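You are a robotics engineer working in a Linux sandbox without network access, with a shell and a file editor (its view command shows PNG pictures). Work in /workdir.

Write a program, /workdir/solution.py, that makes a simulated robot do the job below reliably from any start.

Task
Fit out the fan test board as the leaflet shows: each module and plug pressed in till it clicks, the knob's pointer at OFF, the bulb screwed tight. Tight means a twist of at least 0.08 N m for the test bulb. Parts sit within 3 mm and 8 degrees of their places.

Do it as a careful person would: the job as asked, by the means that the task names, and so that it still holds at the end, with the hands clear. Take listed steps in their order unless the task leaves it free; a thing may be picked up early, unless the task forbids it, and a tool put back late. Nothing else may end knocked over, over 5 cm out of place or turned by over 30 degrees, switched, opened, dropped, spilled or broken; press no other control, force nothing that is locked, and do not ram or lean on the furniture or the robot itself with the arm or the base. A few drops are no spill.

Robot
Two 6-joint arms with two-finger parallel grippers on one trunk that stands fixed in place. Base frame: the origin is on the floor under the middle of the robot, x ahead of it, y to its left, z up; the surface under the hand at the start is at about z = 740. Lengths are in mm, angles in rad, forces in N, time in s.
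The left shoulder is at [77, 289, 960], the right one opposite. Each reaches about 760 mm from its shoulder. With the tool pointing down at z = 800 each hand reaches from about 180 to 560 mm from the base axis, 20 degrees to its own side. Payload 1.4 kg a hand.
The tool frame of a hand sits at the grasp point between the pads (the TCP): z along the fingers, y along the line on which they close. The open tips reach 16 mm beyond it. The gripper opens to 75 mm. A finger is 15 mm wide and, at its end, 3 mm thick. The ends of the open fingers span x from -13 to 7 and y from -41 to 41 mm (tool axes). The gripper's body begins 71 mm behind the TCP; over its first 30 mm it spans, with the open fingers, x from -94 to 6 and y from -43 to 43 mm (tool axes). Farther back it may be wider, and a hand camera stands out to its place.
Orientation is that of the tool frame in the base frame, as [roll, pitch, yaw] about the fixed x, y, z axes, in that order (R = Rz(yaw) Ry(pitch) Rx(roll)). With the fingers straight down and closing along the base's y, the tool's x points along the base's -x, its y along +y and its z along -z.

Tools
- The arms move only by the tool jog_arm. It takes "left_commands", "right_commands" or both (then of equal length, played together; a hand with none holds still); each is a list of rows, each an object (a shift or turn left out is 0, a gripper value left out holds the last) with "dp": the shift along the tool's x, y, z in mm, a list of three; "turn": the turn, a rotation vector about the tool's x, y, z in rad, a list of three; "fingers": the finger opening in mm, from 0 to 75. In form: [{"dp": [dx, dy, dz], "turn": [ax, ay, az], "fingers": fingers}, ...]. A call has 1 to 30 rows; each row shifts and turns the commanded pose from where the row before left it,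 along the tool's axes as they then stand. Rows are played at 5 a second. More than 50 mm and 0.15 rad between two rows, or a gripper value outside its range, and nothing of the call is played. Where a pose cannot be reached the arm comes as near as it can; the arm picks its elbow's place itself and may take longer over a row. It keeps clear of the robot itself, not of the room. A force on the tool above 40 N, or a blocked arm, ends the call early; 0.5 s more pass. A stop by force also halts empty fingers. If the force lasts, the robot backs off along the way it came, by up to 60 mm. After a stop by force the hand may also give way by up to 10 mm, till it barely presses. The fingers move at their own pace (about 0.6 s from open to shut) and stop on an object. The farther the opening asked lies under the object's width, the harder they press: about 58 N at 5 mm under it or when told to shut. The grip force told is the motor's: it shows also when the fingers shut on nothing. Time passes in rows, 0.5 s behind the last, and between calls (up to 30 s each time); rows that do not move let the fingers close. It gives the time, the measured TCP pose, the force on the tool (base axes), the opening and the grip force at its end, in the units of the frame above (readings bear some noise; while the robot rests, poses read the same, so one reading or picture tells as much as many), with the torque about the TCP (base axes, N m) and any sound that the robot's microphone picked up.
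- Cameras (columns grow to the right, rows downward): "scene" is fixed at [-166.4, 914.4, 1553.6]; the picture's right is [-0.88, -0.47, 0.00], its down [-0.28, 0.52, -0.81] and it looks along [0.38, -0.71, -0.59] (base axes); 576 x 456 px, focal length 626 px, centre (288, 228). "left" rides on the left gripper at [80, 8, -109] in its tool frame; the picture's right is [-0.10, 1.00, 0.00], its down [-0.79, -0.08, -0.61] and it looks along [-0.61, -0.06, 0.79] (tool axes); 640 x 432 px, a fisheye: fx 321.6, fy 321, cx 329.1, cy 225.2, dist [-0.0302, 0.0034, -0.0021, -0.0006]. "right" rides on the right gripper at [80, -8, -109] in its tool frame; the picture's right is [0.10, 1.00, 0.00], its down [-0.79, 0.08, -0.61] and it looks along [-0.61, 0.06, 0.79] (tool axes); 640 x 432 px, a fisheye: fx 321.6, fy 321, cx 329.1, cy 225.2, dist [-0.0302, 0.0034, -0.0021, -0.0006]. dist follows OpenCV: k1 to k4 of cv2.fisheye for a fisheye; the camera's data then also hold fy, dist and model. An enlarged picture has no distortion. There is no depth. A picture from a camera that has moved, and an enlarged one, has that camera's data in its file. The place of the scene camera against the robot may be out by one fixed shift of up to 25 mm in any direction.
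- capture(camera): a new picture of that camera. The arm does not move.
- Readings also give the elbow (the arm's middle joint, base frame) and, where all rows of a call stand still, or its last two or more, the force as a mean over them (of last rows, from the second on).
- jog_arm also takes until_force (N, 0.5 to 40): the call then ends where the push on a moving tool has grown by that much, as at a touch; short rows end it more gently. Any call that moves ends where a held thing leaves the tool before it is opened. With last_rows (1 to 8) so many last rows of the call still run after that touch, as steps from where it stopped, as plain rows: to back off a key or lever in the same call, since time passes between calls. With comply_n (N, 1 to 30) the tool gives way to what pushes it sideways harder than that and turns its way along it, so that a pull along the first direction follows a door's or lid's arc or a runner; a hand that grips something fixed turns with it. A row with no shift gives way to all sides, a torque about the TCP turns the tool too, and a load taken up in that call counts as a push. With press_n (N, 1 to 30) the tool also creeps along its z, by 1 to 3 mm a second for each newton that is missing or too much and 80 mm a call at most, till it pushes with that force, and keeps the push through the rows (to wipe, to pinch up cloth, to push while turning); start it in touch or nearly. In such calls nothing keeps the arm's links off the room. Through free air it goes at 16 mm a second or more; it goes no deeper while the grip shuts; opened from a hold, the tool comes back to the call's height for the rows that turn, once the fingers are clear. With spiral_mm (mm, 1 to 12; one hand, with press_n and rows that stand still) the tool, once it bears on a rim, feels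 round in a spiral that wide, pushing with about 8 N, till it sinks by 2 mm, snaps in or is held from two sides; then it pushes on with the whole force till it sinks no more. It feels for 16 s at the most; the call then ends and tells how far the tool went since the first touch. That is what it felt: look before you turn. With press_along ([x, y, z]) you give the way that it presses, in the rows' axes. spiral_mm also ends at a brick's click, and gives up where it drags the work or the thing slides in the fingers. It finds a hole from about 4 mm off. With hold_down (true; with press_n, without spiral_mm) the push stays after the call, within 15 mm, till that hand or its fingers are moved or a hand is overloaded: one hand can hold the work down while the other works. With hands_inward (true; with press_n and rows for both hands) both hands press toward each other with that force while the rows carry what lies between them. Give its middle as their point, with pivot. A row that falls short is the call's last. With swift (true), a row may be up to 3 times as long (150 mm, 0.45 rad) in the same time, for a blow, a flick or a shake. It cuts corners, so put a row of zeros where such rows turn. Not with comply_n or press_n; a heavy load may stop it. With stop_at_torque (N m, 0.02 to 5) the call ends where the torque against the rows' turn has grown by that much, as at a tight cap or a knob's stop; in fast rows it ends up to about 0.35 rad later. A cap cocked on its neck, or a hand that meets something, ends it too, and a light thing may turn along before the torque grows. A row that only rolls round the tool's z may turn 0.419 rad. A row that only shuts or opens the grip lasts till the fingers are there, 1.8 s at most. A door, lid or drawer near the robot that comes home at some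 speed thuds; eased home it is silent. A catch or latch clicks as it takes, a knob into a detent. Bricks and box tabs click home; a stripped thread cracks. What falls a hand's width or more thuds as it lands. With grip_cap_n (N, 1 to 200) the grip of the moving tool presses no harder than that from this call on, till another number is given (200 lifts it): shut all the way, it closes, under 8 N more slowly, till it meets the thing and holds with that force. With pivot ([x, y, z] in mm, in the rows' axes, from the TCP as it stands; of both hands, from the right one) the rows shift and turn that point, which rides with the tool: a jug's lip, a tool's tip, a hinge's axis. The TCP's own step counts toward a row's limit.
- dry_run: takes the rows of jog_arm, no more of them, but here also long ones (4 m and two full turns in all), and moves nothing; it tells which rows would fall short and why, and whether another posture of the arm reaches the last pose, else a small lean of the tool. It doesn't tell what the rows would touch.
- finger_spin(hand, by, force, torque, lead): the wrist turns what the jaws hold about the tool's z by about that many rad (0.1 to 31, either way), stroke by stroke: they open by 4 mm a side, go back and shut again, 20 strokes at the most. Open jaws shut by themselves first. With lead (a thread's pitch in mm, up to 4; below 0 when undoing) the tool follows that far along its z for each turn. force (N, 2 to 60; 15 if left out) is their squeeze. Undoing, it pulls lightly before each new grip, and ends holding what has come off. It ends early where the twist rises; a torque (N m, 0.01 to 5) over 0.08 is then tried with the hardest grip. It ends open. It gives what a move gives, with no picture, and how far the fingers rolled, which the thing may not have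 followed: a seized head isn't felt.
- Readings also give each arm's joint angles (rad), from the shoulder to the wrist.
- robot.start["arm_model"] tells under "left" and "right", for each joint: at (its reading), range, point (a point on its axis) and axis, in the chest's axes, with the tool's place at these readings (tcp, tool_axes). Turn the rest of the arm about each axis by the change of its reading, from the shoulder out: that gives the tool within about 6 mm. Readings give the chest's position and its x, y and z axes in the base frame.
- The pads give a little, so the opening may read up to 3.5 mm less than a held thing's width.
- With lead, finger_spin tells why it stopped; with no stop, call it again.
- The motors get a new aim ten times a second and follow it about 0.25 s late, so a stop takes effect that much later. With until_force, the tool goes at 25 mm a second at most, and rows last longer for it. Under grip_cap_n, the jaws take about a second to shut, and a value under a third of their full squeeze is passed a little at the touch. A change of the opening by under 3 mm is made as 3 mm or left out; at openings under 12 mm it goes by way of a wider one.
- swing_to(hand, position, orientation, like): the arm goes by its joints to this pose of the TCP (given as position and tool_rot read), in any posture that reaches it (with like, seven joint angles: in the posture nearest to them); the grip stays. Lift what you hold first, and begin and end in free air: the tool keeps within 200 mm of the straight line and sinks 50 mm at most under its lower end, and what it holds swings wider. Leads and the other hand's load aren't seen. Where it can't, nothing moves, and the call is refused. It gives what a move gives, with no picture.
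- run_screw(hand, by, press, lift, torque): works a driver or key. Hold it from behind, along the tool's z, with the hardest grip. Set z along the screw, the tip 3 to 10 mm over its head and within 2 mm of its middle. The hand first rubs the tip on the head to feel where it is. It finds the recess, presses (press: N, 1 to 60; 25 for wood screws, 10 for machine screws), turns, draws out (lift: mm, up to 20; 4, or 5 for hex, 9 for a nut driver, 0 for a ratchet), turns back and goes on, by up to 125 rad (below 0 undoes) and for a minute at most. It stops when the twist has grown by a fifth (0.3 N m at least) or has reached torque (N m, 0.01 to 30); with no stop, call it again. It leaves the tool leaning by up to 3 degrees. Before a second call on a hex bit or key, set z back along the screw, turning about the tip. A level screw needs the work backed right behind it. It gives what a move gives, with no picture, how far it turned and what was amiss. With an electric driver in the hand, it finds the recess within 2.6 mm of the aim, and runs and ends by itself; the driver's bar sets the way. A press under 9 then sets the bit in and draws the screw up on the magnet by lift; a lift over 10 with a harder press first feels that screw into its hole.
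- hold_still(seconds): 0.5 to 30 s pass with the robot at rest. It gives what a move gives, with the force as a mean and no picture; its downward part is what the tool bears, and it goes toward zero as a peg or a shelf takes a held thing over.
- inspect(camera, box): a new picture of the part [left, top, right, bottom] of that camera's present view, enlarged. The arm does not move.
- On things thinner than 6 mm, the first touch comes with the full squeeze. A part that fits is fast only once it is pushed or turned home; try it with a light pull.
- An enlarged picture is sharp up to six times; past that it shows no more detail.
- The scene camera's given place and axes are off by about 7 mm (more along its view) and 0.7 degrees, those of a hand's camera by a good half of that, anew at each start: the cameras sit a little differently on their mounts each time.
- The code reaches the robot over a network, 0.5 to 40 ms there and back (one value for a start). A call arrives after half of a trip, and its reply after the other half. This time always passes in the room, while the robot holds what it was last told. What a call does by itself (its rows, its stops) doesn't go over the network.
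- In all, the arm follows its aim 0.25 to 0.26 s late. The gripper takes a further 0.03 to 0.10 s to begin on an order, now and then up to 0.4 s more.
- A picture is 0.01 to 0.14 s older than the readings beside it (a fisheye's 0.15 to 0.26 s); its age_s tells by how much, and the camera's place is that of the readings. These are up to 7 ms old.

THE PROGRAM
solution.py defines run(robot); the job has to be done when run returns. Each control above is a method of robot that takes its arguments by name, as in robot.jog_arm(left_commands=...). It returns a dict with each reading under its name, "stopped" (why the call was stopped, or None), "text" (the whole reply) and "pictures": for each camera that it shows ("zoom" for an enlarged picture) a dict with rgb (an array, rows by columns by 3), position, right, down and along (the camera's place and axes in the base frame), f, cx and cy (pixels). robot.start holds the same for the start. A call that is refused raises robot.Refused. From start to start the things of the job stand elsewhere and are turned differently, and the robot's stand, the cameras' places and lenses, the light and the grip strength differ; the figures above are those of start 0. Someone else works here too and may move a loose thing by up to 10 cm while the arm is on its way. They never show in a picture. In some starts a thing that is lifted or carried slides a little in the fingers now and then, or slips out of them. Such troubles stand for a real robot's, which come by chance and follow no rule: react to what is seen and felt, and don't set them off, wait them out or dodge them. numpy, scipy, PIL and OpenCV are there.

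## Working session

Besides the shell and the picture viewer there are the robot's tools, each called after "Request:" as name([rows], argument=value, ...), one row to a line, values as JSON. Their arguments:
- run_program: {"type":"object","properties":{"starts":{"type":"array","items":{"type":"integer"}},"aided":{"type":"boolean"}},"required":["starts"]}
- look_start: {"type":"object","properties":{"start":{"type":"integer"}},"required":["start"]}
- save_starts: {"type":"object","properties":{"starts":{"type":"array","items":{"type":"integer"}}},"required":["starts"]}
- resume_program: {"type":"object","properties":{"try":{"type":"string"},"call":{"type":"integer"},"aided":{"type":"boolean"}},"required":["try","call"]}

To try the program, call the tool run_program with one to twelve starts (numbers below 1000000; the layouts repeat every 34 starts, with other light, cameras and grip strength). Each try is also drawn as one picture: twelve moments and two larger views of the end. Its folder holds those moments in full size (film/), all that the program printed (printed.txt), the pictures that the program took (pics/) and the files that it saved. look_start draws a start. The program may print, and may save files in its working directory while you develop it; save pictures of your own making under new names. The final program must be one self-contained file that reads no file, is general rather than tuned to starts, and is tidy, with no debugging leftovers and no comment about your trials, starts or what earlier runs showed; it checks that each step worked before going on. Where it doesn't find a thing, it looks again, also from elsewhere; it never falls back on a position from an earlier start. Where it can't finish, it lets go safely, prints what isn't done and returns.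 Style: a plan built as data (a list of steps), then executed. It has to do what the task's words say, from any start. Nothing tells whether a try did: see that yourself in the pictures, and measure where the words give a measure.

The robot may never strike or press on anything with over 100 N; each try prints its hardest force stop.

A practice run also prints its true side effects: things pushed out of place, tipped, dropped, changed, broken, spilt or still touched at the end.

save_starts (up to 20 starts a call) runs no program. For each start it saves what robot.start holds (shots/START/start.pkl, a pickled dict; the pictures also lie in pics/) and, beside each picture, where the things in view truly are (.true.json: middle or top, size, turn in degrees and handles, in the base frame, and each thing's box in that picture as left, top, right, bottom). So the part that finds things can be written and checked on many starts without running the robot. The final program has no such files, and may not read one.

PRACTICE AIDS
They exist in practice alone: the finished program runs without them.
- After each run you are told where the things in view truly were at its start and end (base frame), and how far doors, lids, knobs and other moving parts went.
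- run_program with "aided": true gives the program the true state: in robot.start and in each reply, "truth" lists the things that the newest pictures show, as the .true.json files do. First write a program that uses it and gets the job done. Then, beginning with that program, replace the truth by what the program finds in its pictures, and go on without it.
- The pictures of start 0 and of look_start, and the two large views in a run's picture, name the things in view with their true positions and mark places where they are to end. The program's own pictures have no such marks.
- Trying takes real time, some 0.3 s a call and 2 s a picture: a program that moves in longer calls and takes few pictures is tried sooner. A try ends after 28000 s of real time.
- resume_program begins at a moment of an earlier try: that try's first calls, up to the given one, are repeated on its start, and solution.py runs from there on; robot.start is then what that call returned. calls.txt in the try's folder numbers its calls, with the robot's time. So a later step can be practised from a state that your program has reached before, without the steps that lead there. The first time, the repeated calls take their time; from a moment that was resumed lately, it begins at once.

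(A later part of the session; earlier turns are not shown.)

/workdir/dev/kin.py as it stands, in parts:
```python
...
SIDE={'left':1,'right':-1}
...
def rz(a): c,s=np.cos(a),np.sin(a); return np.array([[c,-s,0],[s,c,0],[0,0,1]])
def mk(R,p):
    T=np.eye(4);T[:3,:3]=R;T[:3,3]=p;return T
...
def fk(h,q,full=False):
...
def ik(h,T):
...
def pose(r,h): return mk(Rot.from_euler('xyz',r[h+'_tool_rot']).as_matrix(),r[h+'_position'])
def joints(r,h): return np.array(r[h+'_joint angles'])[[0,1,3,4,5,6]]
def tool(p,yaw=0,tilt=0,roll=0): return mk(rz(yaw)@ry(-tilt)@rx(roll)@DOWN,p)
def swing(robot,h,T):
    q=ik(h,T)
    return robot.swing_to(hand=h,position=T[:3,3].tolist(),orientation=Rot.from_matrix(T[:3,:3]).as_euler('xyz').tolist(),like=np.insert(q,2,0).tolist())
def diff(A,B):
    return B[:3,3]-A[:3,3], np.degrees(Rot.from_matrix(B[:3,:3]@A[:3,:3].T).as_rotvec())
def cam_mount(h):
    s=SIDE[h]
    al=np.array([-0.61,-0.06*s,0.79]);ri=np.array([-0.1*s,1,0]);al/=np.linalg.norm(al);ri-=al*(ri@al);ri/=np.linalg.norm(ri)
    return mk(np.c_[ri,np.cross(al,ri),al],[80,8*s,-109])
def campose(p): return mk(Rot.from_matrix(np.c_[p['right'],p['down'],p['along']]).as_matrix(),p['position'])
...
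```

View /workdir/tmp/m.png

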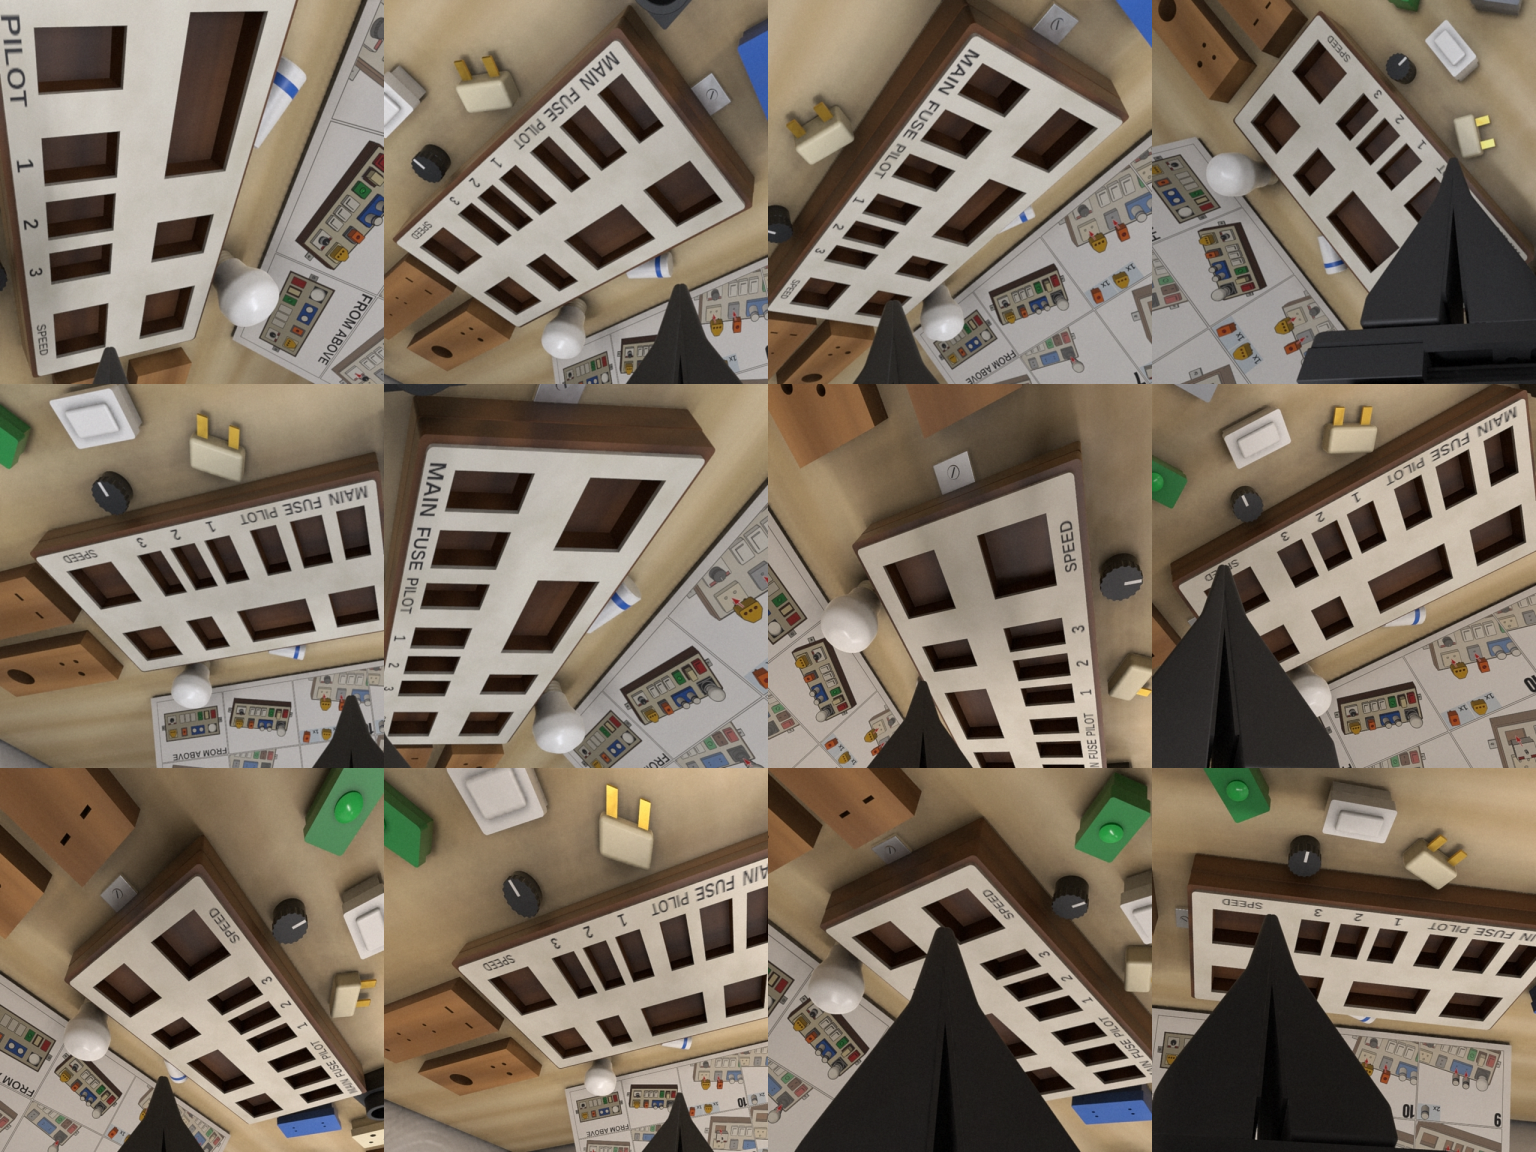

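```bash
cd /workdir; cat > dev/quads.py <<'EOF'
import sys; sys.path.insert(0,'/workdir/dev')
from kin import *
from scipy.ndimage import map_coordinates
def quads(rgb):
    g=rgb.astype(np.float32).mean(2)
    b=cv2.GaussianBlur(rgb[:,:,2].astype(np.float32),(0,0),0.8)
    loc=cv2.blur(cv2.dilate(b,np.ones((41,41))),(21,21))
    m=(b<0.66*loc).astype(np.uint8)
    cs,_=cv2.findContours(m,cv2.RETR_LIST,cv2.CHAIN_APPROX_NONE)
    out=[]
    for c in cs:
        a=cv2.contourArea(c)
        if a<250 or a>40000: continue
        if c.min()<3 or c.max()>636: continue
        q=cv2.approxPolyDP(c,0.03*cv2.arcLength(c,True),True)[:,0].astype(float)
        if len(q)!=4 or abs(cv2.contourArea(q.astype(np.float32))/a-1)>0.15: continue
        ce=q.mean(0)
        if g[int(ce[1]),int(ce[0])]>90: continue
        if np.cross(q[1]-q[0],q[2]-q[1])<0: q=q[::-1]
        ls=[];ok=True
        for i in range(4):
            p0,p1=q[i],q[(i+1)%4];d=(p1-p0)/np.linalg.norm(p1-p0);n=np.array([d[1],-d[0]])
            t=np.linspace(0.2,0.8,15)[:,None];P=p0+t*(p1-p0);s=np.arange(-5,5.01,0.25)
            U=P[:,None]+s[None,:,None]*n
            v=map_coordinates(g,[U[...,1],U[...,0]],order=1)
            hi=np.median(v[:,-4:]);lo=np.median(v[:,:4])
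            if hi<110: ok=False;break
            gr=np.gradient(v,axis=1)
            # outermost strong gradient peak
            k=[]
            for j in range(len(P)):
                gg=np.convolve(gr[j],[.25,.5,.25],'same');pk=[m_ for m_ in range(2,len(s)-2) if gg[m_]>=gg[m_-1] and gg[m_]>=gg[m_+1] and gg[m_]>0.5*gg.max()]
                m_=pk[-1] if pk else 20;w=np.maximum(gg[max(0,m_-4):m_+5],0);k.append((w*s[max(0,m_-4):m_+5]).sum()/(w.sum()+1e-9))
            E=P+np.array(k)[:,None]*n
            l=cv2.fitLine(E.astype(np.float32),cv2.DIST_HUBER,0,0.01,0.01).ravel()
            nn=np.array([l[1],-l[0]]);ls.append((nn,nn@l[2:]))
            if np.median(abs(E@nn-nn@l[2:]))>0.3: ok=False
        if not ok: continue
        try: out.append(np.array([np.linalg.solve(np.array([ls[i-1][0],ls[i][0]]),[ls[i-1][1],ls[i][1]]) for i in range(4)]))
        except Exception: pass
    return out
def ground(p,u,z):
    C=campose(p);d=np.c_[(u-[p['cx'],p['cy']])/p['f'],np.ones(len(u))]@C[:3,:3].T
    return C[:3,3]+d*((z-C[2,3])/d[:,2])[:,None]
if __name__=='__main__':
    import warnings;warnings.simplefilter('ignore')
    for s in [0,2,5]:
        L=pickle.load(open(f'/workdir/runs/004_start{s}/log.pkl','rb'))
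        for l in L:
            l['quads']=quads(l['pic']['rgb']);del l['pic']['rgb']
        print([len(l['quads']) for l in L])
        pickle.dump(L,open(f'/workdir/tmp/q{s}.pkl','wb'))
    L=pickle.load(open('/workdir/tmp/q0.pkl','rb'))
    for l in L:
        if len(l['quads'])==11:
            G=[ground(l['pic'],q,775) for q in l['quads']]
            print(l['h'],np.array(sorted([g.mean(0)[:2] for g in G],key=lambda a:a[1])).T)
EOF
python3 dev/quads.py | head -30
```

```text
[9, 9, 7, 11, 11, 10, 9, 10, 10, 10, 8, 11, 7, 9, 10, 10, 11, 7, 11, 9, 11, 8, 8, 10, 9, 7, 10, 3, 9, 8, 10, 8, 11, 9, 7, 7, 9, 10, 6, 8, 6, 9, 10, 10, 7, 11, 8, 10]
[2, 11, 7, 10, 9, 11, 8, 9, 11, 11, 10, 11, 8, 10, 9, 4, 12, 8, 12, 9, 5, 8, 8, 10, 7, 5, 8, 2, 7, 8, 10, 0, 9, 8, 7, 2, 8, 7, 2, 8, 5, 8, 8, 8, 5, 10, 6, 8]
[6, 8, 5, 11, 10, 8, 7, 10, 9, 7, 8, 10, 5, 7, 7, 9, 9, 5, 7, 7, 10, 7, 7, 10, 4, 4, 7, 2, 7, 6, 7, 2, 11, 8, 4, 4, 6, 9, 3, 4, 5, 6, 6, 5, 5, 8, 5, 6]
left [[508.54 437.57 438.43 509.43 438.9  439.37 510.45 439.99 440.54 511.52 441.09]
 [-85.31 -84.68 -24.95 -19.93   6.78  38.54  57.33  79.5  116.32 138.56 153.03]]
left [[ 508.57  436.12  437.06  509.3   437.55  438.04  510.1   438.66  439.23  510.95  439.78]
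 [-107.12 -106.9   -45.13  -39.16  -12.29   20.39   40.7    62.38   99.96  123.98  137.34]]
left [[508.38 436.77 437.93 509.38 438.53 439.14 510.56 439.91 440.62 511.76 441.3 ]
 [-97.43 -96.96 -36.35 -30.87  -4.14  27.96  47.5   69.25 106.23 129.43 143.11]]
left [[502.63 432.82 433.89 503.73 434.44 435.   505.08 435.71 436.36 506.41 437.03]
 [-89.4  -89.38 -30.4  -24.66   1.1   32.57  52.11  73.19 109.75 132.86 146.2 ]]
left [[502.4  430.63 432.07 503.75 432.82 433.57 505.34 434.54 435.43 506.98 436.3 ]
 [-96.03 -94.86 -34.76 -30.01  -2.78  29.    47.75  69.88 106.5  128.92 143.04]]
left [[ 443.07  516.    443.38  515.83  443.58  443.75  515.65  443.98  444.15  515.48  444.35]
 [-110.83 -110.43  -47.94  -41.06  -14.43   18.81   39.94   61.33   99.25  123.99  136.88]]
right [[521.93 450.52 451.03 522.71 451.3  451.57 523.6  451.94 452.25 524.6  452.57]
 [-77.09 -76.98 -17.42 -11.36  14.53  46.58  67.26  88.12 125.55 150.6  163.23]]
right [[451.47 522.44 452.25 523.58 452.69 453.11 524.95 453.67 454.15 526.39 454.66]
 [-87.59 -87.41 -29.04 -22.79   2.43  33.98  54.67  74.85 111.87 136.83 148.99]]
```

```bash
cd /workdir; cat > dev/ba.py <<'EOF'
import sys; sys.path.insert(0,'/workdir/dev')
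from quads import *
from scipy.optimize import least_squares
import warnings;warnings.simplefilter('ignore')
W=np.array([[-105,35,42,36],[-24,35,68,36],[53.5,35,26,36],[119,35,42,36],[-119.5,-35,21,36],[-83,-35,25,36],[-46,-35,21,36],[-5,-35,21,36],[26.7,-35,21,36],[58.5,-35,21,36],[118,-35,42,36]],float)
SG=np.array([[-1,-1],[1,-1],[1,1],[-1,1]])
def corners(W): return W[:,None,:2]+SG*W[:,None,2:]/2
def match(l):
    G=np.array([ground(l['pic'],q,775)[:,:2] for q in l['quads']])
    if len(G)<5: return None
    G=np.stack([-G[...,1],G[...,0]],-1);c=G.mean(1);best=(0,)
    for i in range(len(c)):
      for j in range(i):
        for a in range(11):
          for b in range(11):
            if a==b: continue
            zc=complex(*(c[i]-c[j]));zm=complex(*(W[a,:2]-W[b,:2]));k=zm/zc
            if abs(abs(k)-1)>0.2 or abs(np.angle(k))>0.5 or abs(zm)<60: continue
            z=(G[...,0]+1j*G[...,1]-complex(*c[i]))*k+complex(*W[a,:2]);zz=z.mean(1)
            d=abs(zz[:,None]-(W[:,0]+1j*W[:,1]))
            sc=np.maximum(0,1-d.min(1)/12).sum()
            if sc>best[0]: best=(sc,z,d)
    if best[0]<3.3: return None
    _,z,d=best;CM=corners(W);CM=CM[...,0]+1j*CM[...,1];ids=[];us=[]
    for i in range(len(c)):
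        a=d[i].argmin()
        if d[i,a]>12: continue
        e=abs((z[i]-z[i].mean())[:,None]-(CM[a]-CM[a].mean()))
        if e.min(1).max()>7: continue
        for k in range(4): ids.append(a*4+e[k].argmin());us.append(l['quads'][i][k])
    return (np.array(ids),np.array(us)) if len(ids)>=16 else None
def pnp(l,W):
    ids,us=l['m'];p=l['pic'];P=np.c_[corners(W).reshape(-1,2)[ids],np.zeros(len(ids))]
    n=(us-[p['cx'],p['cy']])/p['f']
    ok,rv,tv=cv2.solvePnP(P,n,np.eye(3),None,flags=cv2.SOLVEPNP_SQPNP)
    def res(x):
        c=P@Rot.from_rotvec(x[:3]).as_matrix().T+x[3:];return ((c[:,:2]/c[:,2:]-n)*p['f']).ravel()
    r=least_squares(res,np.r_[rv.ravel(),tv.ravel()],loss='cauchy',f_scale=0.5)
    return mk(Rot.from_rotvec(r.x[:3]).as_matrix(),r.x[3:]),r.fun,n
if __name__=='__main__':
    A={}
    for s in [0,2,5]:
        L=pickle.load(open(f'/workdir/tmp/q{s}.pkl','rb'))
        for l in L: l['m']=match(l)
        A[s]=[l for l in L if l['m'] is not None];print(len(A[s]))
    for it in range(25):
        acc=[[] for _ in range(44)];rs=[]
        for s in A:
            for l in A[s]:
                T,r,n=pnp(l,W);l['T']=T;l['rms']=np.median(abs(r));rs.append(l['rms']);C=np.linalg.inv(T)
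                d=np.c_[n,np.ones(len(n))]@C[:3,:3].T;g=C[:3,3]-d*(C[2,3]/d[:,2])[:,None]
                for i,x in zip(l['m'][0],g): acc[i].append(x[:2])
        M=np.array([np.median(a,0) for a in acc]).reshape(11,4,2)
        W=np.c_[M.mean(1),(M*SG).mean(1)*2]
        W[:4,1]=W[:4,1].mean();W[4:,1]=W[4:,1].mean()
    print(np.median(rs));print(W);print(70/(W[0,1]-W[5,1]))
    pickle.dump((A,W),open('/workdir/tmp/ba.pkl','wb'))
EOF
time python3 dev/ba.py
```

```text
47
42
40
0.09085735333240219
[[-104.7    36.21   44.75   40.6 ]
 [ -24.21   36.21   70.87   40.63]
 [  52.26   36.21   28.59   40.57]
 [ 116.68   36.21   44.7    40.58]
 [-116.84  -34.13   22.63   40.67]
 [ -80.61  -34.13   26.65   40.69]
 [ -44.38  -34.13   22.61   40.67]
 [  -4.1   -34.13   22.59   40.66]
 [  27.1   -34.13   22.6    40.67]
 [  58.31  -34.13   22.6    40.67]
 [ 116.72  -34.13   44.79   40.69]]
0.9951581837857228
real	0m8.208s
user	0m8.305s
sys	0m0.073s
```

```bash
cd /workdir; cat > dev/err.py <<'EOF'
import sys; sys.path.insert(0,'/workdir/dev')
from ba import *
A,_=pickle.load(open('/workdir/tmp/ba.pkl','rb'))
W=np.array([[-104,35,44.4,40.4],[-24,35,70.4,40.4],[52,35,28.4,40.4],[116,35,44.4,40.4],[-116,-35,22.4,40.4],[-80,-35,26.4,40.4],[-44,-35,22.4,40.4],[-4,-35,22.4,40.4],[27,-35,22.4,40.4],[58,-35,22.4,40.4],[116,-35,44.4,40.4]],float)
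for s in A:
    for l in A[s]:
        l['T'],r,_=pnp(l,W);l['rms']=np.median(abs(r))
    A[s]=[l for l in A[s] if l['rms']<0.2]
pickle.dump(A,open('/workdir/tmp/A.pkl','wb'))
for s in A:
  for h in SIDE:
    Ls=[l for l in A[s] if l['h']==h]
    Ms=[np.linalg.inv(pose(l,h))@campose(l['pic']) for l in Ls]
    print(s,h,len(Ls),'mount',np.mean([m[:3,3] for m in Ms],0),Rot.from_matrix([m[:3,:3] for m in Ms]).mean().as_matrix().T.round(4).tolist())
    if s==0:
      for l in Ls:
        B=campose(l['pic'])@l['T']
        print(joints(l,h),B[:3,3],np.degrees(Rot.from_matrix(B[:3,:3]@rz(np.pi/2)).as_rotvec()),np.degrees(joints(l,h)-ik(h,l['cmd'])))
EOF
time python3 dev/err.py
```

```text
0 left 24 mount [  80.36    8.23 -109.24] [[-0.0965, 0.9953, 0.0004], [-0.7869, -0.076, -0.6123], [-0.6094, -0.0594, 0.7906]]
[ 0.76  0.43  1.6   0.69  1.61 -0.74] [477.28  28.99 779.49] [-0.18  1.03 -1.33] [-0.05 -1.13 -0.56  0.91 -1.11  0.93]
[0.41 0.61 1.3  1.13 1.42 1.12] [468.7   27.52 781.25] [-0.98  1.66 -1.  ] [-0.08 -1.37  1.17 -1.05  0.98 -0.94]
[0.36 0.61 1.3  1.29 1.09 1.54] [469.07  26.97 782.76] [-1.42  1.68 -0.53] [ 0.27 -0.6  -0.47 -0.98  1.23 -0.81]
[0.52 0.75 1.04 1.08 1.53 1.06] [472.68  32.98 780.19] [-0.33  1.38 -0.96] [ 0.33 -1.35  0.88  1.56 -1.15  0.86]
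[ 0.13  0.5   1.13  1.37  1.29 -0.43] [470.73  24.75 784.33] [-1.15  0.74 -1.14] [-0.23  0.88 -1.26 -0.83  1.12  0.73]
[-0.01 -0.35  2.19  0.97  1.24 -0.07] [471.21  24.47 780.56] [-0.85  0.73 -0.86] [ 0.47  0.75 -0.84  1.11  1.34 -0.72]
[0.4  0.89 0.85 1.45 1.23 0.96] [470.06  29.82 783.07] [-1.12  1.76 -0.57] [ 0.05 -1.22  0.86 -0.77  0.56 -0.73]
[ 0.46  0.4   1.68  0.84  1.15 -0.5 ] [475.17  25.75 781.63] [-1.24  0.87 -1.14] [-0.32  1.41 -0.76  1.09  1.08  0.87]
[ 0.48 -0.35  2.11  0.87  1.47 -0.45] [471.15  26.46 776.84] [-0.2   1.   -1.24] [-0.32  0.22 -0.9  -0.89 -0.94 -0.68]
[0.09 0.28 1.75 0.9  0.98 1.49] [469.33  24.85 783.74] [-1.18  0.87 -0.92] [ 0.11 -0.93  1.02 -0.93  1.28 -0.81]
[0.98 0.06 1.66 1.17 1.81 0.87] [469.88  31.71 774.53] [ 0.37  1.74 -1.1 ] [-0.11  0.94  0.87 -1.22 -1.31  0.74]
[ 0.39  0.5   1.18  1.16  1.34 -0.17] [472.17  27.31 781.5 ] [-0.84  0.99 -1.32] [-0.3  -0.53  1.05  0.47  1.19  0.71]
[0.21 0.57 1.53 1.17 0.93 1.03] [470.38  26.97 784.19] [-1.42  1.4  -0.44] [-0.01 -0.68 -0.5  -0.73  1.03 -0.9 ]
[0.65 0.09 1.81 0.87 1.47 0.55] [472.4   30.5  776.87] [-0.15  1.24 -1.02] [ 0.22 -0.27 -0.59  0.99 -1.08  0.98]
[0.84 0.25 1.74 0.78 1.76 0.55] [473.97  32.47 776.55] [ 0.26  1.47 -0.95] [-0.01 -0.99  1.43  0.99 -1.22  0.83]
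[ 0.44  0.56  1.17  1.15  1.18 -0.51] [474.3   26.26 781.45] [-1.04  0.95 -1.23] [-0.32 -1.55  1.45 -1.23  1.1   0.72]
[0.44 0.28 1.39 1.18 1.66 0.31] [467.89  29.76 778.48] [-0.18  1.41 -1.12] [-0.31  0.3  -0.96 -1.07 -1.09 -0.98]
[0.44 0.21 1.73 0.95 1.22 1.64] [467.66  23.51 779.62] [-1.1   1.42 -1.32] [-0.24  1.54 -0.82  1.12  1.19 -0.97]
[0.24 0.46 1.41 0.9  1.1  1.69] [468.52  25.05 782.25] [-1.08  0.97 -1.38] [-0.19 -1.1   1.43  0.74  1.08 -0.78]
[0.51 0.69 1.16 1.17 1.28 0.96] [472.7   30.78 780.78] [-0.75  1.38 -0.88] [ 0.3  -0.96  1.03 -0.85 -0.99  0.82]
[ 0.3   0.14  1.83  1.    1.19 -1.09] [475.56  24.43 783.12] [-1.38  0.75 -0.82] [ 0.29  1.62 -1.06  1.4   1.3   0.97]
[ 0.79  0.59  1.15  1.24  1.8  -0.79] [475.71  31.05 779.11] [-0.22  1.59 -0.76] [ 0.31 -1.42  1.56 -1.32 -1.34 -0.89]
[0.31 0.28 1.71 1.05 1.15 1.49] [469.38  24.84 782.06] [-1.31  1.3  -0.84] [ 0.11  1.64 -0.87  1.14  1.21 -0.75]
[ 0.04 -0.55  2.46  0.96  1.16 -1.17] [474.4   22.41 782.8 ] [-1.07  0.54 -0.87] [ 0.17  0.72 -0.9   1.25 -1.03  0.47]
0 right 23 mount [  79.7    -7.44 -109.34] [[0.0987, 0.9951, 0.0004], [-0.7868, 0.0783, -0.6122], [-0.6093, 0.0602, 0.7907]]
[ 0.55  0.55  1.39  0.85  1.66 -0.55] [482.32  35.97 779.79] [ 0.51 -0.23 -0.21] [ 0.2  -0.79  0.78  1.47 -0.92  0.75]
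[ 0.14 -0.44  2.33  0.87  1.22 -0.46] [482.65  34.98 780.29] [ 0.35  0.16 -0.1 ] [ 0.2   1.03 -1.06 -0.29  0.65 -1.06]
[0.33 0.2  1.84 0.87 1.05 1.94] [478.16  30.73 775.53] [ 0.59 -0.27  0.11] [-0.32 -1.    1.2   0.33  1.11 -0.51]
[0.56 0.25 1.55 1.25 1.43 1.15] [480.57  31.93 777.29] [0.84 0.12 0.15] [-0.15 -1.1   1.2  -1.25  0.32 -0.66]
[0.45 0.61 1.38 0.92 1.42 1.31] [482.95  30.44 778.22] [ 0.95 -0.34 -0.01] [-0.01 -0.48  0.88  1.53  0.9  -0.96]
[0.96 0.38 1.29 1.05 1.81 1.41] [485.61  32.32 781.86] [ 1.31  0.01 -0.28] [ 0.11 -0.1   0.74 -1.66 -1.02 -0.78]
[ 0.32  0.21  1.51  1.2   1.53 -0.81] [478.98  37.21 779.01] [ 0.37 -0.09  0.18] [-0.03  1.51 -0.86 -1.09  0.84  0.79]
[ 0.47  0.21  1.72  0.79  1.53 -0.27] [483.48  36.47 780.8 ] [ 0.61 -0.12 -0.17] [ 0.02 -0.56 -0.79  1.42 -0.53 -0.76]
[ 0.63  0.21  1.68  0.9   1.51 -0.  ] [482.41  38.27 781.63] [ 1.06  0.1  -0.09] [ 0.2   0.83  1.18 -1.32  0.69 -0.72]
[1.17 0.31 1.79 0.8  2.09 0.56] [482.55  37.1  781.8 ] [ 1.39  0.37 -0.23] [ 0.3  -0.47 -0.67  1.16 -0.93 -0.87]
[ 0.47 -0.07  1.87  1.13  1.49 -0.86] [477.84  37.41 778.28] [ 0.52  0.16 -0.  ] [ 0.11  0.59 -0.87 -1.08  0.78  0.61]
[0.74 1.04 0.39 1.41 1.83 1.06] [484.33  32.1  780.81] [ 1.   -0.25 -0.  ] [-0.02 -0.87 -0.38 -0.33 -0.91 -0.84]
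[0.14 0.7  1.45 1.02 0.98 1.11] [480.42  30.47 775.89] [ 0.39 -0.39 -0.02] [-0.09  1.85 -0.56  0.99  1.02 -0.57]
[ 0.2   0.51  1.39  1.06  1.3  -1.13] [477.36  36.67 779.38] [ 0.01 -0.29  0.29] [-0.29  1.54  1.01 -1.19 -0.78  0.84]
[0.85 0.74 1.07 1.26 1.84 1.31] [483.21  29.13 780.04] [ 0.93 -0.07 -0.1 ] [ 0.18 -1.47  1.   -0.98 -0.73 -0.77]
[ 0.26 -0.39  2.03  1.15  1.52 -0.55] [483.19  35.65 779.33] [ 0.41  0.03 -0.03] [ 0.37  0.72 -0.84  1.43  0.81  0.78]
[0.92 0.15 1.78 1.01 1.93 1.27] [485.5   31.33 782.47] [ 1.15 -0.03 -0.13] [-0.   -0.8   1.03  1.14 -0.99 -0.82]
[0.86 0.64 1.08 1.08 1.73 0.85] [484.11  35.2  780.35] [ 1.26  0.15 -0.04] [ 0.33 -1.25  0.96 -1.07  0.76  0.88]
[ 0.56  0.43  1.17  1.31  1.67 -0.4 ] [479.26  38.78 779.75] [ 0.72 -0.    0.26] [-0.32  0.62 -0.5  -1.43  1.    0.96]
[0.84 0.11 1.78 1.1  1.76 0.82] [484.18  34.45 781.22] [ 1.1  -0.02  0.  ] [-0.06  1.16 -0.6   1.02 -0.89 -0.89]
[0.95 0.15 1.57 1.28 1.87 1.78] [482.51  30.31 781.34] [1.05 0.01 0.15] [-0.2  -0.85  0.92 -1.01 -0.9  -0.93]
[0.65 0.62 1.07 1.35 1.75 1.83] [480.24  28.69 779.85] [ 0.97 -0.15  0.18] [-0.36 -0.84  1.18 -1.38  0.67 -0.73]
[0.12 0.62 1.19 1.47 1.02 1.5 ] [474.3   28.75 773.8 ] [0.23 0.09 0.18] [-0.25  0.17 -0.5  -1.02  0.86  0.53]
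2 left 22 mount [  79.96    8.25 -109.24] [[-0.0987, 0.9951, 0.0001], [-0.7867, -0.078, -0.6123], [-0.6093, -0.0605, 0.7906]]
2 right 20 mount [  79.52   -7.86 -109.34] [[0.0967, 0.9953, 0.0004], [-0.7867, 0.0767, -0.6125], [-0.6097, 0.0589, 0.7904]]
5 left 23 mount [  79.87    8.32 -109.21] [[-0.0968, 0.9953, 0.0013], [-0.7878, -0.0758, -0.6113], [-0.6083, -0.0602, 0.7914]]
5 right 16 mount [  79.44   -7.78 -109.42] [[0.0976, 0.9952, 0.0015], [-0.7874, 0.0782, -0.6115], [-0.6087, 0.0585, 0.7913]]
real	0m0.545s
user	0m0.682s
sys	0m0.055s
```

```bash
cd /workdir; cat > dev/err2.py <<'EOF'
import sys; sys.path.insert(0,'/workdir/dev')
from kin import *
from scipy.optimize import least_squares
A=pickle.load(open('/workdir/tmp/A.pkl','rb'))
def grav(h,q):
    T,P,ax=fk(h,q,True)
    ms=[(1,1.4,(P[1]+P[2])/2),(2,1.0,(P[2]+P[3])/2),(3,0.47,(P[3]+P[4])/2),(4,0.4,P[4]),(5,0.8,(T@[-38,0,-100,1])[:3])]
    return np.array([sum(ax[j]@np.cross(c-P[j],[0,0,-9.81e-3*m]) for k,m,c in ms if k>=j) for j in range(6)])
def six(x): return mk(Rot.from_rotvec(np.radians(x[3:6])).as_matrix(),x[:3])
def fit(s,use,show=True):
    Ls=A[s]
    for l in Ls:
        h=l['h'];l['q']=ik(h,pose(l,h));
        if l['q'] is None: l['q']=joints(l,h)
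        l['g']=grav(h,l['q']);l['sg']=np.clip(np.degrees(l['q']-ik(h,l['cmd']))/np.array([.2,.6,.6,.6,.6,.5]),-1,1)
    def res(x):
        B=mk(rz(x[3]-np.pi/2),x[:3]);out=[]
        for l in Ls:
            h=l['h'];y=x[4:34] if h=='left' else x[34:]
            dq=use[0]*y[6:12]+use[1]*y[12:18]*l['g']+use[2]*y[18:24]*l['sg']+use[3]*y[24:30]*np.tanh(l['g']/0.1)
            C=fk(h,l['q']+np.radians(dq))@cam_mount(h)@six(y[:6])
            D=np.linalg.inv(B)@C@l['T']
            Cm=B@np.linalg.inv(l['T'])
            out.append(np.r_[(C[:3,3]-Cm[:3,3]),5*np.degrees(Rot.from_matrix(D[:3,:3]).as_rotvec())])
        return np.r_[np.ravel(out),x[4:]*0.05]
    x=np.zeros(64);x[:3]=[480,20,775]
    r=least_squares(res,x,loss='soft_l1');e=r.fun[:len(Ls)*6].reshape(-1,6)
    print(s,use,'board',r.x[:3],np.degrees(r.x[3]).round(2),'rms',e[:,:3].std(0),e[:,3:].std(0)/5)
    if show:
        for y in (r.x[4:34],r.x[34:]): print('  mount',y[:6],'off',y[6:12],'comp',y[12:18],'\n      dir',y[18:24],'gs',y[24:30])
    return r
if __name__=='__main__':
  for s in A:
    fit(s,[1,0,0,0],False);fit(s,[1,1,0,0]);fit(s,[1,1,1,1])
  print(np.array([l['g'] for l in A[0]]).mean(0),np.array([l['g'] for l in A[0]]).std(0))
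EOF
time python3 dev/err2.py
```

```text
0 [1, 0, 0, 0] board [479.15  24.01 780.58] -0.51 rms [0.64 0.69 0.96] [0.18 0.18 0.21]
0 [1, 1, 0, 0] board [479.08  23.72 780.5 ] -0.54 rms [0.61 0.68 0.86] [0.15 0.16 0.2 ]
  mount [-1.02 -0.37  1.04  0.1  -0.53  0.16] off [ 1.01 -0.06 -1.77 -1.05  1.67  1.78] comp [-0.    0.02  0.27  0.36  0.34 -2.76] 
      dir [ 0.  0.  0.  0.  0. -0.] gs [-0.  0.  0.  0. -0.  0.]
  mount [ 0.23 -0.58 -9.16 -0.17 -0.06 -0.24] off [-0.59  0.16 -1.18 -0.    0.34 -0.08] comp [-0.    0.02  0.24  0.26 -0.83 -0.78] 
      dir [0. 0. 0. 0. 0. 0.] gs [0. 0. 0. 0. 0. 0.]
0 [1, 1, 1, 1] board [478.94  23.25 780.59] -0.55 rms [0.53 0.51 0.86] [0.11 0.14 0.1 ]
  mount [-1.05 -0.49  1.57  0.08 -0.54  0.18] off [ 1.06 -0.09 -1.07 -0.95  1.74  1.85] comp [ 0.    0.03  0.33 -0.05 -0.56 -0.  ] 
      dir [0.15 0.04 0.02 0.04 0.13 0.03] gs [ 0.   -0.09 -1.07  0.17  0.03 -0.12]
  mount [ 0.14 -1.3  -8.67 -0.18 -0.15 -0.13] off [-0.59  0.02 -0.55  0.05  0.36 -0.15] comp [ 0.    0.03  0.21  0.18 -1.75  0.12] 
      dir [0.18 0.   0.01 0.08 0.11 0.09] gs [ 0.    0.02 -0.55  0.2   0.1  -0.15]
2 [1, 0, 0, 0] board [425.29  19.03 781.57] -1.4 rms [0.82 1.   1.35] [0.31 0.24 0.18]
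2 [1, 1, 0, 0] board [425.19  18.85 781.38] -1.42 rms [0.81 0.99 1.3 ] [0.27 0.22 0.18]
  mount [ 1.38  1.18 -4.08  0.21  0.43 -0.79] off [ 1.37 -0.23 -1.24 -1.35 -0.4  -2.22] comp [ 0.    0.01  0.2   0.44  0.54 -3.27] 
      dir [-0.  0. -0.  0.  0. -0.] gs [-0.  0. -0.  0. -0.  0.]
  mount [-0.34  0.   -2.13 -0.07  0.21 -0.62] off [-1.18  0.12 -0.38  2.44  0.77 -1.47] comp [ 0.    0.02  0.04  0.51 -0.38 -1.38] 
      dir [0. 0. 0. 0. 0. 0.] gs [0. 0. 0. 0. 0. 0.]
2 [1, 1, 1, 1] board [424.95  18.44 781.09] -1.41 rms [0.78 0.74 1.31] [0.24 0.21 0.08]
  mount [ 1.29  0.99 -3.64  0.2   0.39 -0.75] off [ 1.39 -0.22 -0.55 -1.36 -0.33 -2.08] comp [-0.    0.03  0.19  0.11 -0.19  0.06] 
      dir [0.15 0.1  0.06 0.03 0.11 0.06] gs [-0.   -0.22 -0.55  0.14  0.03  0.03]
  mount [-0.43 -0.85 -1.49 -0.09  0.1  -0.53] off [-1.17 -0.02  0.    2.42  0.78 -1.53] comp [-0.    0.03 -0.04  0.52 -1.23  0.03] 
      dir [0.18 0.06 0.01 0.04 0.09 0.11] gs [ 0.   -0.02  0.    0.17  0.12  0.01]
5 [1, 0, 0, 0] board [461.94  78.84 787.44] 0.46 rms [0.93 1.05 1.61] [0.3  0.21 0.19]
5 [1, 1, 0, 0] board [461.64  78.45 787.17] 0.42 rms [0.98 1.05 1.5 ] [0.25 0.19 0.19]
  mount [-0.04 -2.16  1.26  0.01  0.29 -0.8 ] off [-0.77 -0.22 -0.05  4.29 -1.05  0.82] comp [-0.    0.02  0.01  0.55  0.55 -5.26] 
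      dir [-0. -0.  0. -0. -0. -0.] gs [ 0.  0.  0. -0. -0. -0.]
  mount [-0.31  0.54  2.22 -0.24  0.17 -0.08] off [-0.4   0.24 -1.88  4.25 -0.95 -0.72] comp [ 0.    0.05  0.17  0.42 -0.24  5.69] 
      dir [0. 0. 0. 0. 0. 0.] gs [0. 0. 0. 0. 0. 0.]
5 [1, 1, 1, 1] board [461.24  77.69 787.99] 0.41 rms [0.81 0.83 1.49] [0.2  0.18 0.09]
  mount [-0.13 -1.97  1.57 -0.01  0.26 -0.77] off [-0.68 -0.23 -0.02  4.48 -0.99  1.  ] comp [ 0.    0.04 -0.01  0.26 -0.42  0.07] 
      dir [0.14 0.1  0.06 0.08 0.08 0.04] gs [-0.   -0.23 -0.02  0.11  0.1  -0.12]
  mount [-0.36 -0.34  2.72 -0.27  0.15 -0.03] off [-0.38  0.02 -0.5   4.55 -0.96 -0.79] comp [-0.    0.06 -0.02  0.62 -1.25  0.07] 
      dir [0.27 0.13 0.15 0.07 0.12 0.09] gs [-0.    0.02 -0.5  -0.01  0.14  0.34]
[ 0.    8.34  5.62  0.31  0.07 -0.  ] [0.   2.68 0.23 0.21 0.15 0.01]
real	1m41.923s
user	2m5.208s
sys	0m0.150s
```

```bash
cd /workdir; cat > dev/err3.py <<'EOF'
import sys; sys.path.insert(0,'/workdir/dev')
from err2 import *
def tw(p,a,c): return np.r_[np.cross(a,c-p)*np.pi/180,a]
def six_b(T,c): return [np.r_[T[:3,i],0,0,0] for i in range(3)]+[tw(T[:3,3],T[:3,i],c) for i in range(3)]
B0={0:[479,23.5,780.6,-0.55],2:[425,18.5,781,-1.4],5:[461.5,78,787,0.42]}
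def build(s,h,dq0=np.zeros(6)):
    Ls=[l for l in A[s] if l['h']==h];X=[];Y=[]
    b=B0[s];B=mk(rz(np.radians(b[3])-np.pi/2),b[:3])
    for l in Ls:
        q=ik(h,pose(l,h));q=joints(l,h) if q is None else q
        g=grav(h,q);sg=np.clip(np.degrees(q-ik(h,l['cmd']))/np.array([.2,.6,.6,.6,.6,.5]),-1,1)
        T,P,ax=fk(h,q+np.radians(dq0),True);C=T@cam_mount(h);Cm=B@np.linalg.inv(l['T']);c=C[:3,3]
        Y.append(np.r_[diff(C,Cm)])
        J=[tw(P[j],ax[j],c) for j in range(6)]
        f={}
        for i,v in enumerate(six_b(C,c)): f['mount%d'%i]=v
        for i,v in enumerate(six_b(B,c)): f['board%d'%i]=-v
        for j in range(6):
            f['off%d'%j]=J[j];f['comp%d'%j]=J[j]*g[j];f['dir%d'%j]=J[j]*sg[j];f['lin%d'%j]=J[j]*q[j];f['quad%d'%j]=J[j]*q[j]**2;f['gs%d'%j]=J[j]*np.tanh(g[j]/0.05)
            for k in (2,3,4):
                f['sin%d_%d'%(k,j)]=J[j]*np.sin(k*q[j]);f['cos%d_%d'%(k,j)]=J[j]*np.cos(k*q[j])
        for j in range(1,4): d=P[j+1]-P[j];f['len%d'%j]=np.r_[d/np.linalg.norm(d),0,0,0]
        f['rad']=np.r_[(P[1]-P[0])/20,0,0,0];f['lat']=np.r_[ax[1],0,0,0]
        for j in range(1,4):
            d=P[j+1]-P[j];d/=np.linalg.norm(d);f['twist%d'%j]=tw(P[j],d,c);f['bend%d'%j]=tw(P[j],np.cross(d,ax[j]),c)
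        X.append(np.array(list(f.values())).T)
    w=np.array([1,1,1,4,4,4.])
    return (np.array(X)*w[None,:,None]).reshape(-1,len(f)),(np.array(Y)*w).ravel(),list(f)
def solve(X,Y,idx):
    Z=X[:,idx];x=np.linalg.solve(Z.T@Z+1e-3*np.eye(len(idx)),Z.T@Y);return x,Y-Z@x
if __name__=='__main__':
    D=[]
    for s in A:
        for h in SIDE:
            X,Y,N=build(s,h);idx=[i for i,n in enumerate(N) if n[:3] in('mou','off') or n in('board0','board1','board2')]
            x,_=solve(X,Y,idx);dq=np.array([x[idx.index(N.index('off%d'%j))] for j in range(6)])
            D.append(build(s,h,dq)[:2])
    for it in range(16):
        sc=[(np.mean([np.log(solve(X,Y,idx+[i])[1].std()) for X,Y in D]),i) for i in range(len(N)) if i not in idx]
        v,i=min(sc);idx.append(i)
        print(N[i],np.exp(v).round(3),np.array([solve(X,Y,idx)[0][-1] for X,Y in D]), [N[k] for _,k in sorted(sc)[1:3]])
    for k,i in enumerate(idx): print(N[i],np.array([solve(X,Y,idx)[0][k] for X,Y in D]))
    print([solve(X,Y,idx)[1].reshape(-1,6).std(0) for X,Y in D])
EOF
time OMP_NUM_THREADS=1 python3 dev/err3.py
```

```text
dir0 0.773 [0.15 0.16 0.15 0.18 0.13 0.23] ['board3', 'board4']
board3 0.676 [-0.45 -0.94 -0.25 -0.46 -0.62 -0.76] ['board4', 'cos2_2']
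cos2_2 0.604 [-0.06 -0.04 -0.08  0.86 -0.13  1.06] ['dir4', 'quad1']
sin3_2 0.534 [ 0.04 -0.2   0.1  -1.91  0.1  -1.55] ['cos4_2', 'dir4']
dir4 0.469 [0.17 0.17 0.16 0.14 0.16 0.21] ['board4', 'cos3_4']
gs3 0.421 [0.23 0.14 0.22 0.09 0.23 0.11] ['comp3', 'sin2_3']
board4 0.4 [-0.12  0.11 -0.14  0.16 -0.41  0.54] ['len2', 'sin2_1']
sin2_1 0.383 [0.08 0.2  0.06 0.15 0.04 0.09] ['sin3_1', 'sin2_3']
dir1 0.362 [0.03 0.07 0.05 0.07 0.07 0.08] ['sin2_3', 'cos4_3']
cos4_3 0.34 [-0.08 -0.16 -0.03 -0.12 -0.09 -0.24] ['sin2_3', 'quad3']
dir5 0.322 [0.05 0.06 0.06 0.1  0.05 0.08] ['dir3', 'sin2_4']
len1 0.314 [ 0.05  0.28  0.07 -1.28  0.19 -1.48] ['sin2_4', 'cos3_4']
dir3 0.306 [0.05 0.06 0.04 0.05 0.04 0.05] ['sin2_4', 'cos3_4']
cos3_4 0.299 [-0.16 -0.08 -0.15 -0.   -0.16  0.05] ['sin2_4', 'comp4']
sin4_2 0.293 [ 0.   -0.05  0.03  0.11  0.04  0.11] ['comp3', 'cos3_2']
len2 0.286 [-0.23  0.43  0.39 -1.83 -0.78 -1.84] ['comp3', 'lin2']
mount0 [-0.43  0.23  0.67  0.01  0.16  0.09]
mount1 [-0.57 -1.37  0.89  1.14 -3.07  0.15]
mount2 [ 1.51 -8.28 -3.82 -3.93  3.05  3.3 ]
mount3 [ 0.11 -0.04  0.22  0.01  0.03 -0.16]
mount4 [-0.63 -0.17  0.68 -0.09  0.19  0.14]
mount5 [ 0.3   0.02 -1.12 -0.11 -0.66  0.04]
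board0 [-0.16 -0.82 -0.4   2.74  3.62 -3.95]
board1 [-3.73 -5.34 -2.1  -5.83 -4.09 -5.56]
board2 [-5.45 -5.55 -4.22 -0.47 -7.37 -4.26]
off0 [0.07 0.14 0.01 0.13 0.07 0.33]
off1 [ 0.49  0.46  0.19  0.04  0.48 -0.17]
off2 [-0.21  0.24 -0.13  2.07 -0.17  2.15]
off3 [ 0.13  0.09  0.03 -0.52  0.16 -0.69]
off4 [-0.42 -0.64 -0.38 -0.19 -0.74 -0.59]
off5 [ 0.34  0.18 -0.26 -0.11  0.24  0.3 ]
dir0 [0.16 0.15 0.15 0.17 0.16 0.2 ]
board3 [-0.85 -1.21 -0.59 -0.76 -0.9  -0.82]
cos2_2 [-0.2   0.48 -0.3   2.88  0.13  2.41]
sin3_2 [ 0.15 -0.3   0.22 -1.49 -0.01 -1.19]
dir4 [0.12 0.15 0.11 0.15 0.1  0.17]
gs3 [0.19 0.15 0.19 0.1  0.19 0.06]
board4 [-0.01  0.14 -0.08 -0.03 -0.29  0.4 ]
sin2_1 [0.14 0.19 0.18 0.37 0.2  0.38]
dir1 [0.03 0.08 0.05 0.08 0.07 0.09]
cos4_3 [-0.03 -0.11 -0.02 -0.07 -0.02 -0.14]
dir5 [0.06 0.06 0.06 0.09 0.05 0.08]
len1 [ 0.1   0.42 -0.02 -2.   -0.17 -2.58]
dir3 [0.05 0.07 0.04 0.02 0.03 0.02]
cos3_4 [-0.16 -0.07 -0.14 -0.06 -0.17 -0.03]
sin4_2 [ 0.01 -0.05  0.02  0.14  0.06  0.17]
len2 [-0.23  0.43  0.39 -1.83 -0.78 -1.84]
[array([0.21, 0.33, 0.22, 0.19, 0.23, 0.19]), array([0.24, 0.21, 0.3 , 0.19, 0.21, 0.19]), array([0.41, 0.31, 0.32, 0.26, 0.29, 0.23]), array([0.29, 0.37, 0.34, 0.28, 0.35, 0.17]), array([0.28, 0.45, 0.34, 0.36, 0.34, 0.24]), array([0.36, 0.43, 0.28, 0.3 , 0.31, 0.2 ])]
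real	0m1.059s
user	0m0.896s
sys	0m0.072s
```

```bash
cd /workdir; cat >> dev/kin.py <<'EOF'
def row(A,B):
    D=np.linalg.inv(A)@B
    return {'dp':D[:3,3].tolist(),'turn':Rot.from_matrix(D[:3,:3]).as_rotvec().tolist()}
EOF
cat > dev/e3.py <<'EOF'
def run(robot):
    log=[]
    T={h:tool([400,200*SIDE[h],880],0,0.2) for h in SIDE}
    q0={h:ik(h,T[h]) for h in SIDE}
    for h in SIDE: swing(robot,h,T[h])
    def go(tag,ds):
        rows={}
        for h in SIDE:
            rows[h+'_commands']=[]
            for d in ds:
                N=fk(h,q0[h]+np.radians(d));rows[h+'_commands'].append(row(T[h],N));T[h]=N
        r=robot.jog_arm(**rows);r['tag']=tag;r['cmd']={h:q0[h]+np.radians(ds[-1]) for h in SIDE};r['q0']=q0;log.append(r)
    S=np.array([0.4,1,1,1,1,1])
    go('z',[0*S,0*S])
    for a in np.r_[np.arange(0.25,3.1,0.25),np.arange(2.75,-3.1,-0.25),np.arange(-2.75,0.1,0.25)]: go('ramp',[a*S])
    for a in [2,-2,3,-3,1.5,-1.5,2,2.1,2.2,2.3,2.3,2.3,2.3,2.3,2.3,2.3]: go('step',[a*S])
    for c in [0,1,-1,0.3]:
        go('dith',[(c+(-1)**k*a)*S for k,a in enumerate(np.linspace(2.5,0.8,12))]+[c*S])
    for c in [0,1,-1,0.3]:
        go('dith2',[(c+(-1)**k*a)*S for k,a in enumerate(np.linspace(2.0,0.7,8)) for _ in (0,1)]+[c*S])
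    go('step',[2*S])
    for k in range(5):
        r=robot.hold_still(seconds=2);r['tag']='hold';r['cmd']=log[-1]['cmd'];r['q0']=q0;log.append(r)
    for k in range(6):
        go('kick',[(2.6+0.1*k)*S,1.2*S])
    pickle.dump(log,open('log.pkl','wb'))
EOF
cat dev/kin.py dev/e3.py > solution.py
```

```text
(no output)
```

Request:
run_program(starts=[0,2])

```text
start 0: the program crashed; ended at 40 s after 53 calls; force stops 0; side effects: none; picture: runs/005_start0/film.png
truly, at the start (base frame, mm): bulb holder middle [396.0, 208.0, 763.0], turned 97.0 degrees; capacitor socket middle [493.0, 232.0, 753.0], turned -9.0 degrees; two-pin socket middle [273.0, -26.0, 753.0], turned 34.0 degrees; three-pin socket middle [431.0, 306.0, 753.0], turned -176.0 degrees; main switch middle [283.0, -263.0, 755.0], turned 77.0 degrees; fuse base middle [336.0, 344.0, 753.0], turned 127.0 degrees; pilot lamp middle [325.0, -97.0, 756.0], turned 121.0 degrees; rocker switch middle [257.0, 113.0, 755.0], turned -120.0 degrees; rocker switch middle [338.0, -16.0, 755.0], turned -3.0 degrees; rocker switch middle [488.0, -434.0, 755.0], turned -154.0 degrees; fan regulator middle [331.0, 275.0, 759.0], turned 83.0 degrees; test bulb middle [576.0, -79.0, 776.0], turned 157.0 degrees; fuse carrier middle [373.0, 53.0, 749.0], turned 16.0 degrees; regulator knob middle [384.0, -45.0, 749.0], turned 88.0 degrees; test capacitor middle [566.0, 36.0, 752.0], turned -28.0 degrees; test capacitor middle [416.0, -320.0, 766.0], turned 1.0 degrees
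truly, at the end (base frame, mm): bulb holder middle [396.0, 208.0, 763.0], turned 97.0 degrees; capacitor socket middle [493.0, 232.0, 753.0], turned -9.0 degrees; two-pin socket middle [273.0, -26.0, 753.0], turned 34.0 degrees; three-pin socket middle [431.0, 306.0, 753.0], turned -176.0 degrees; main switch middle [283.0, -263.0, 755.0], turned 77.0 degrees; fuse base middle [336.0, 344.0, 753.0], turned 127.0 degrees; pilot lamp middle [325.0, -97.0, 756.0], turned 121.0 degrees; rocker switch middle [257.0, 113.0, 755.0], turned -120.0 degrees; rocker switch middle [338.0, -16.0, 755.0], turned -3.0 degrees; rocker switch middle [488.0, -434.0, 755.0], turned -154.0 degrees; fan regulator middle [331.0, 275.0, 759.0], turned 83.0 degrees; test bulb middle [576.0, -79.0, 776.0], turned 157.0 degrees; fuse carrier middle [373.0, 53.0, 749.0], turned 16.0 degrees; regulator knob middle [384.0, -45.0, 749.0], turned 88.0 degrees; test capacitor middle [566.0, 36.0, 752.0], turned -28.0 degrees; test capacitor middle [416.0, -320.0, 766.0], turned 1.0 degrees
Traceback (most recent call last):
  File "solution.py", line 80, in run
    for a in [2,-2,3,-3,1.5,-1.5,2,2.1,2.2,2.3,2.3,2.3,2.3,2.3,2.3,2.3]: go('step',[a*S])
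                                                                         ~~^^^^^^^^^^^^^^
  File "solution.py", line 76, in go
    r=robot.jog_arm(**rows);r['tag']=tag;r['cmd']={h:q0[h]+np.radians(ds[-1]) for h in SIDE};r['q0']=q0;log.append(r)
Refused: row 1 steps farther than a row can; nothing moved

start 2: the program crashed; ended at 40 s after 53 calls; force stops 0; side effects: none; picture: runs/005_start2/film.png
truly, at the start (base frame, mm): bulb holder middle [466.0, 267.0, 763.0], turned -1.0 degrees; capacitor socket middle [264.0, 295.0, 753.0], turned -105.0 degrees; two-pin socket middle [271.0, -91.0, 753.0], turned -121.0 degrees; three-pin socket middle [306.0, 129.0, 753.0], turned 26.0 degrees; main switch middle [234.0, 143.0, 755.0], turned -45.0 degrees; fuse base middle [336.0, -23.0, 753.0], turned 0.0 degrees; pilot lamp middle [275.0, -21.0, 756.0], turned 125.0 degrees; rocker switch middle [306.0, -218.0, 755.0], turned 160.0 degrees; rocker switch middle [525.0, -41.0, 755.0], turned 11.0 degrees; rocker switch middle [270.0, 46.0, 755.0], turned 52.0 degrees; fan regulator middle [340.0, 222.0, 759.0], turned -62.0 degrees; test bulb middle [466.0, -287.0, 782.0], turned -99.0 degrees; fuse carrier middle [589.0, -273.0, 749.0], turned -35.0 degrees; regulator knob middle [365.0, -418.0, 749.0], turned 21.0 degrees; test capacitor middle [271.0, -161.0, 752.0], turned 29.0 degrees; test capacitor middle [422.0, -359.0, 752.0], turned 113.0 degrees
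truly, at the end (base frame, mm): bulb holder middle [466.0, 267.0, 763.0], turned -1.0 degrees; capacitor socket middle [264.0, 295.0, 753.0], turned -105.0 degrees; two-pin socket middle [271.0, -91.0, 753.0], turned -121.0 degrees; three-pin socket middle [306.0, 129.0, 753.0], turned 26.0 degrees; main switch middle [234.0, 143.0, 755.0], turned -45.0 degrees; fuse base middle [336.0, -23.0, 753.0], turned 0.0 degrees; pilot lamp middle [275.0, -21.0, 756.0], turned 125.0 degrees; rocker switch middle [306.0, -218.0, 755.0], turned 160.0 degrees; rocker switch middle [525.0, -41.0, 755.0], turned 11.0 degrees; rocker switch middle [270.0, 46.0, 755.0], turned 52.0 degrees; fan regulator middle [340.0, 222.0, 759.0], turned -62.0 degrees; test bulb middle [466.0, -287.0, 782.0], turned -99.0 degrees; fuse carrier middle [589.0, -273.0, 749.0], turned -35.0 degrees; regulator knob middle [365.0, -418.0, 749.0], turned 21.0 degrees; test capacitor middle [271.0, -161.0, 752.0], turned 29.0 degrees; test capacitor middle [422.0, -359.0, 752.0], turned 113.0 degrees
Traceback (most recent call last):
  File "solution.py", line 80, in run
    for a in [2,-2,3,-3,1.5,-1.5,2,2.1,2.2,2.3,2.3,2.3,2.3,2.3,2.3,2.3]: go('step',[a*S])
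                                                                         ~~^^^^^^^^^^^^^^
  File "solution.py", line 76, in go
    r=robot.jog_arm(**rows);r['tag']=tag;r['cmd']={h:q0[h]+np.radians(ds[-1]) for h in SIDE};r['q0']=q0;log.append(r)
Refused: row 1 steps farther than a row can; nothing moved
```

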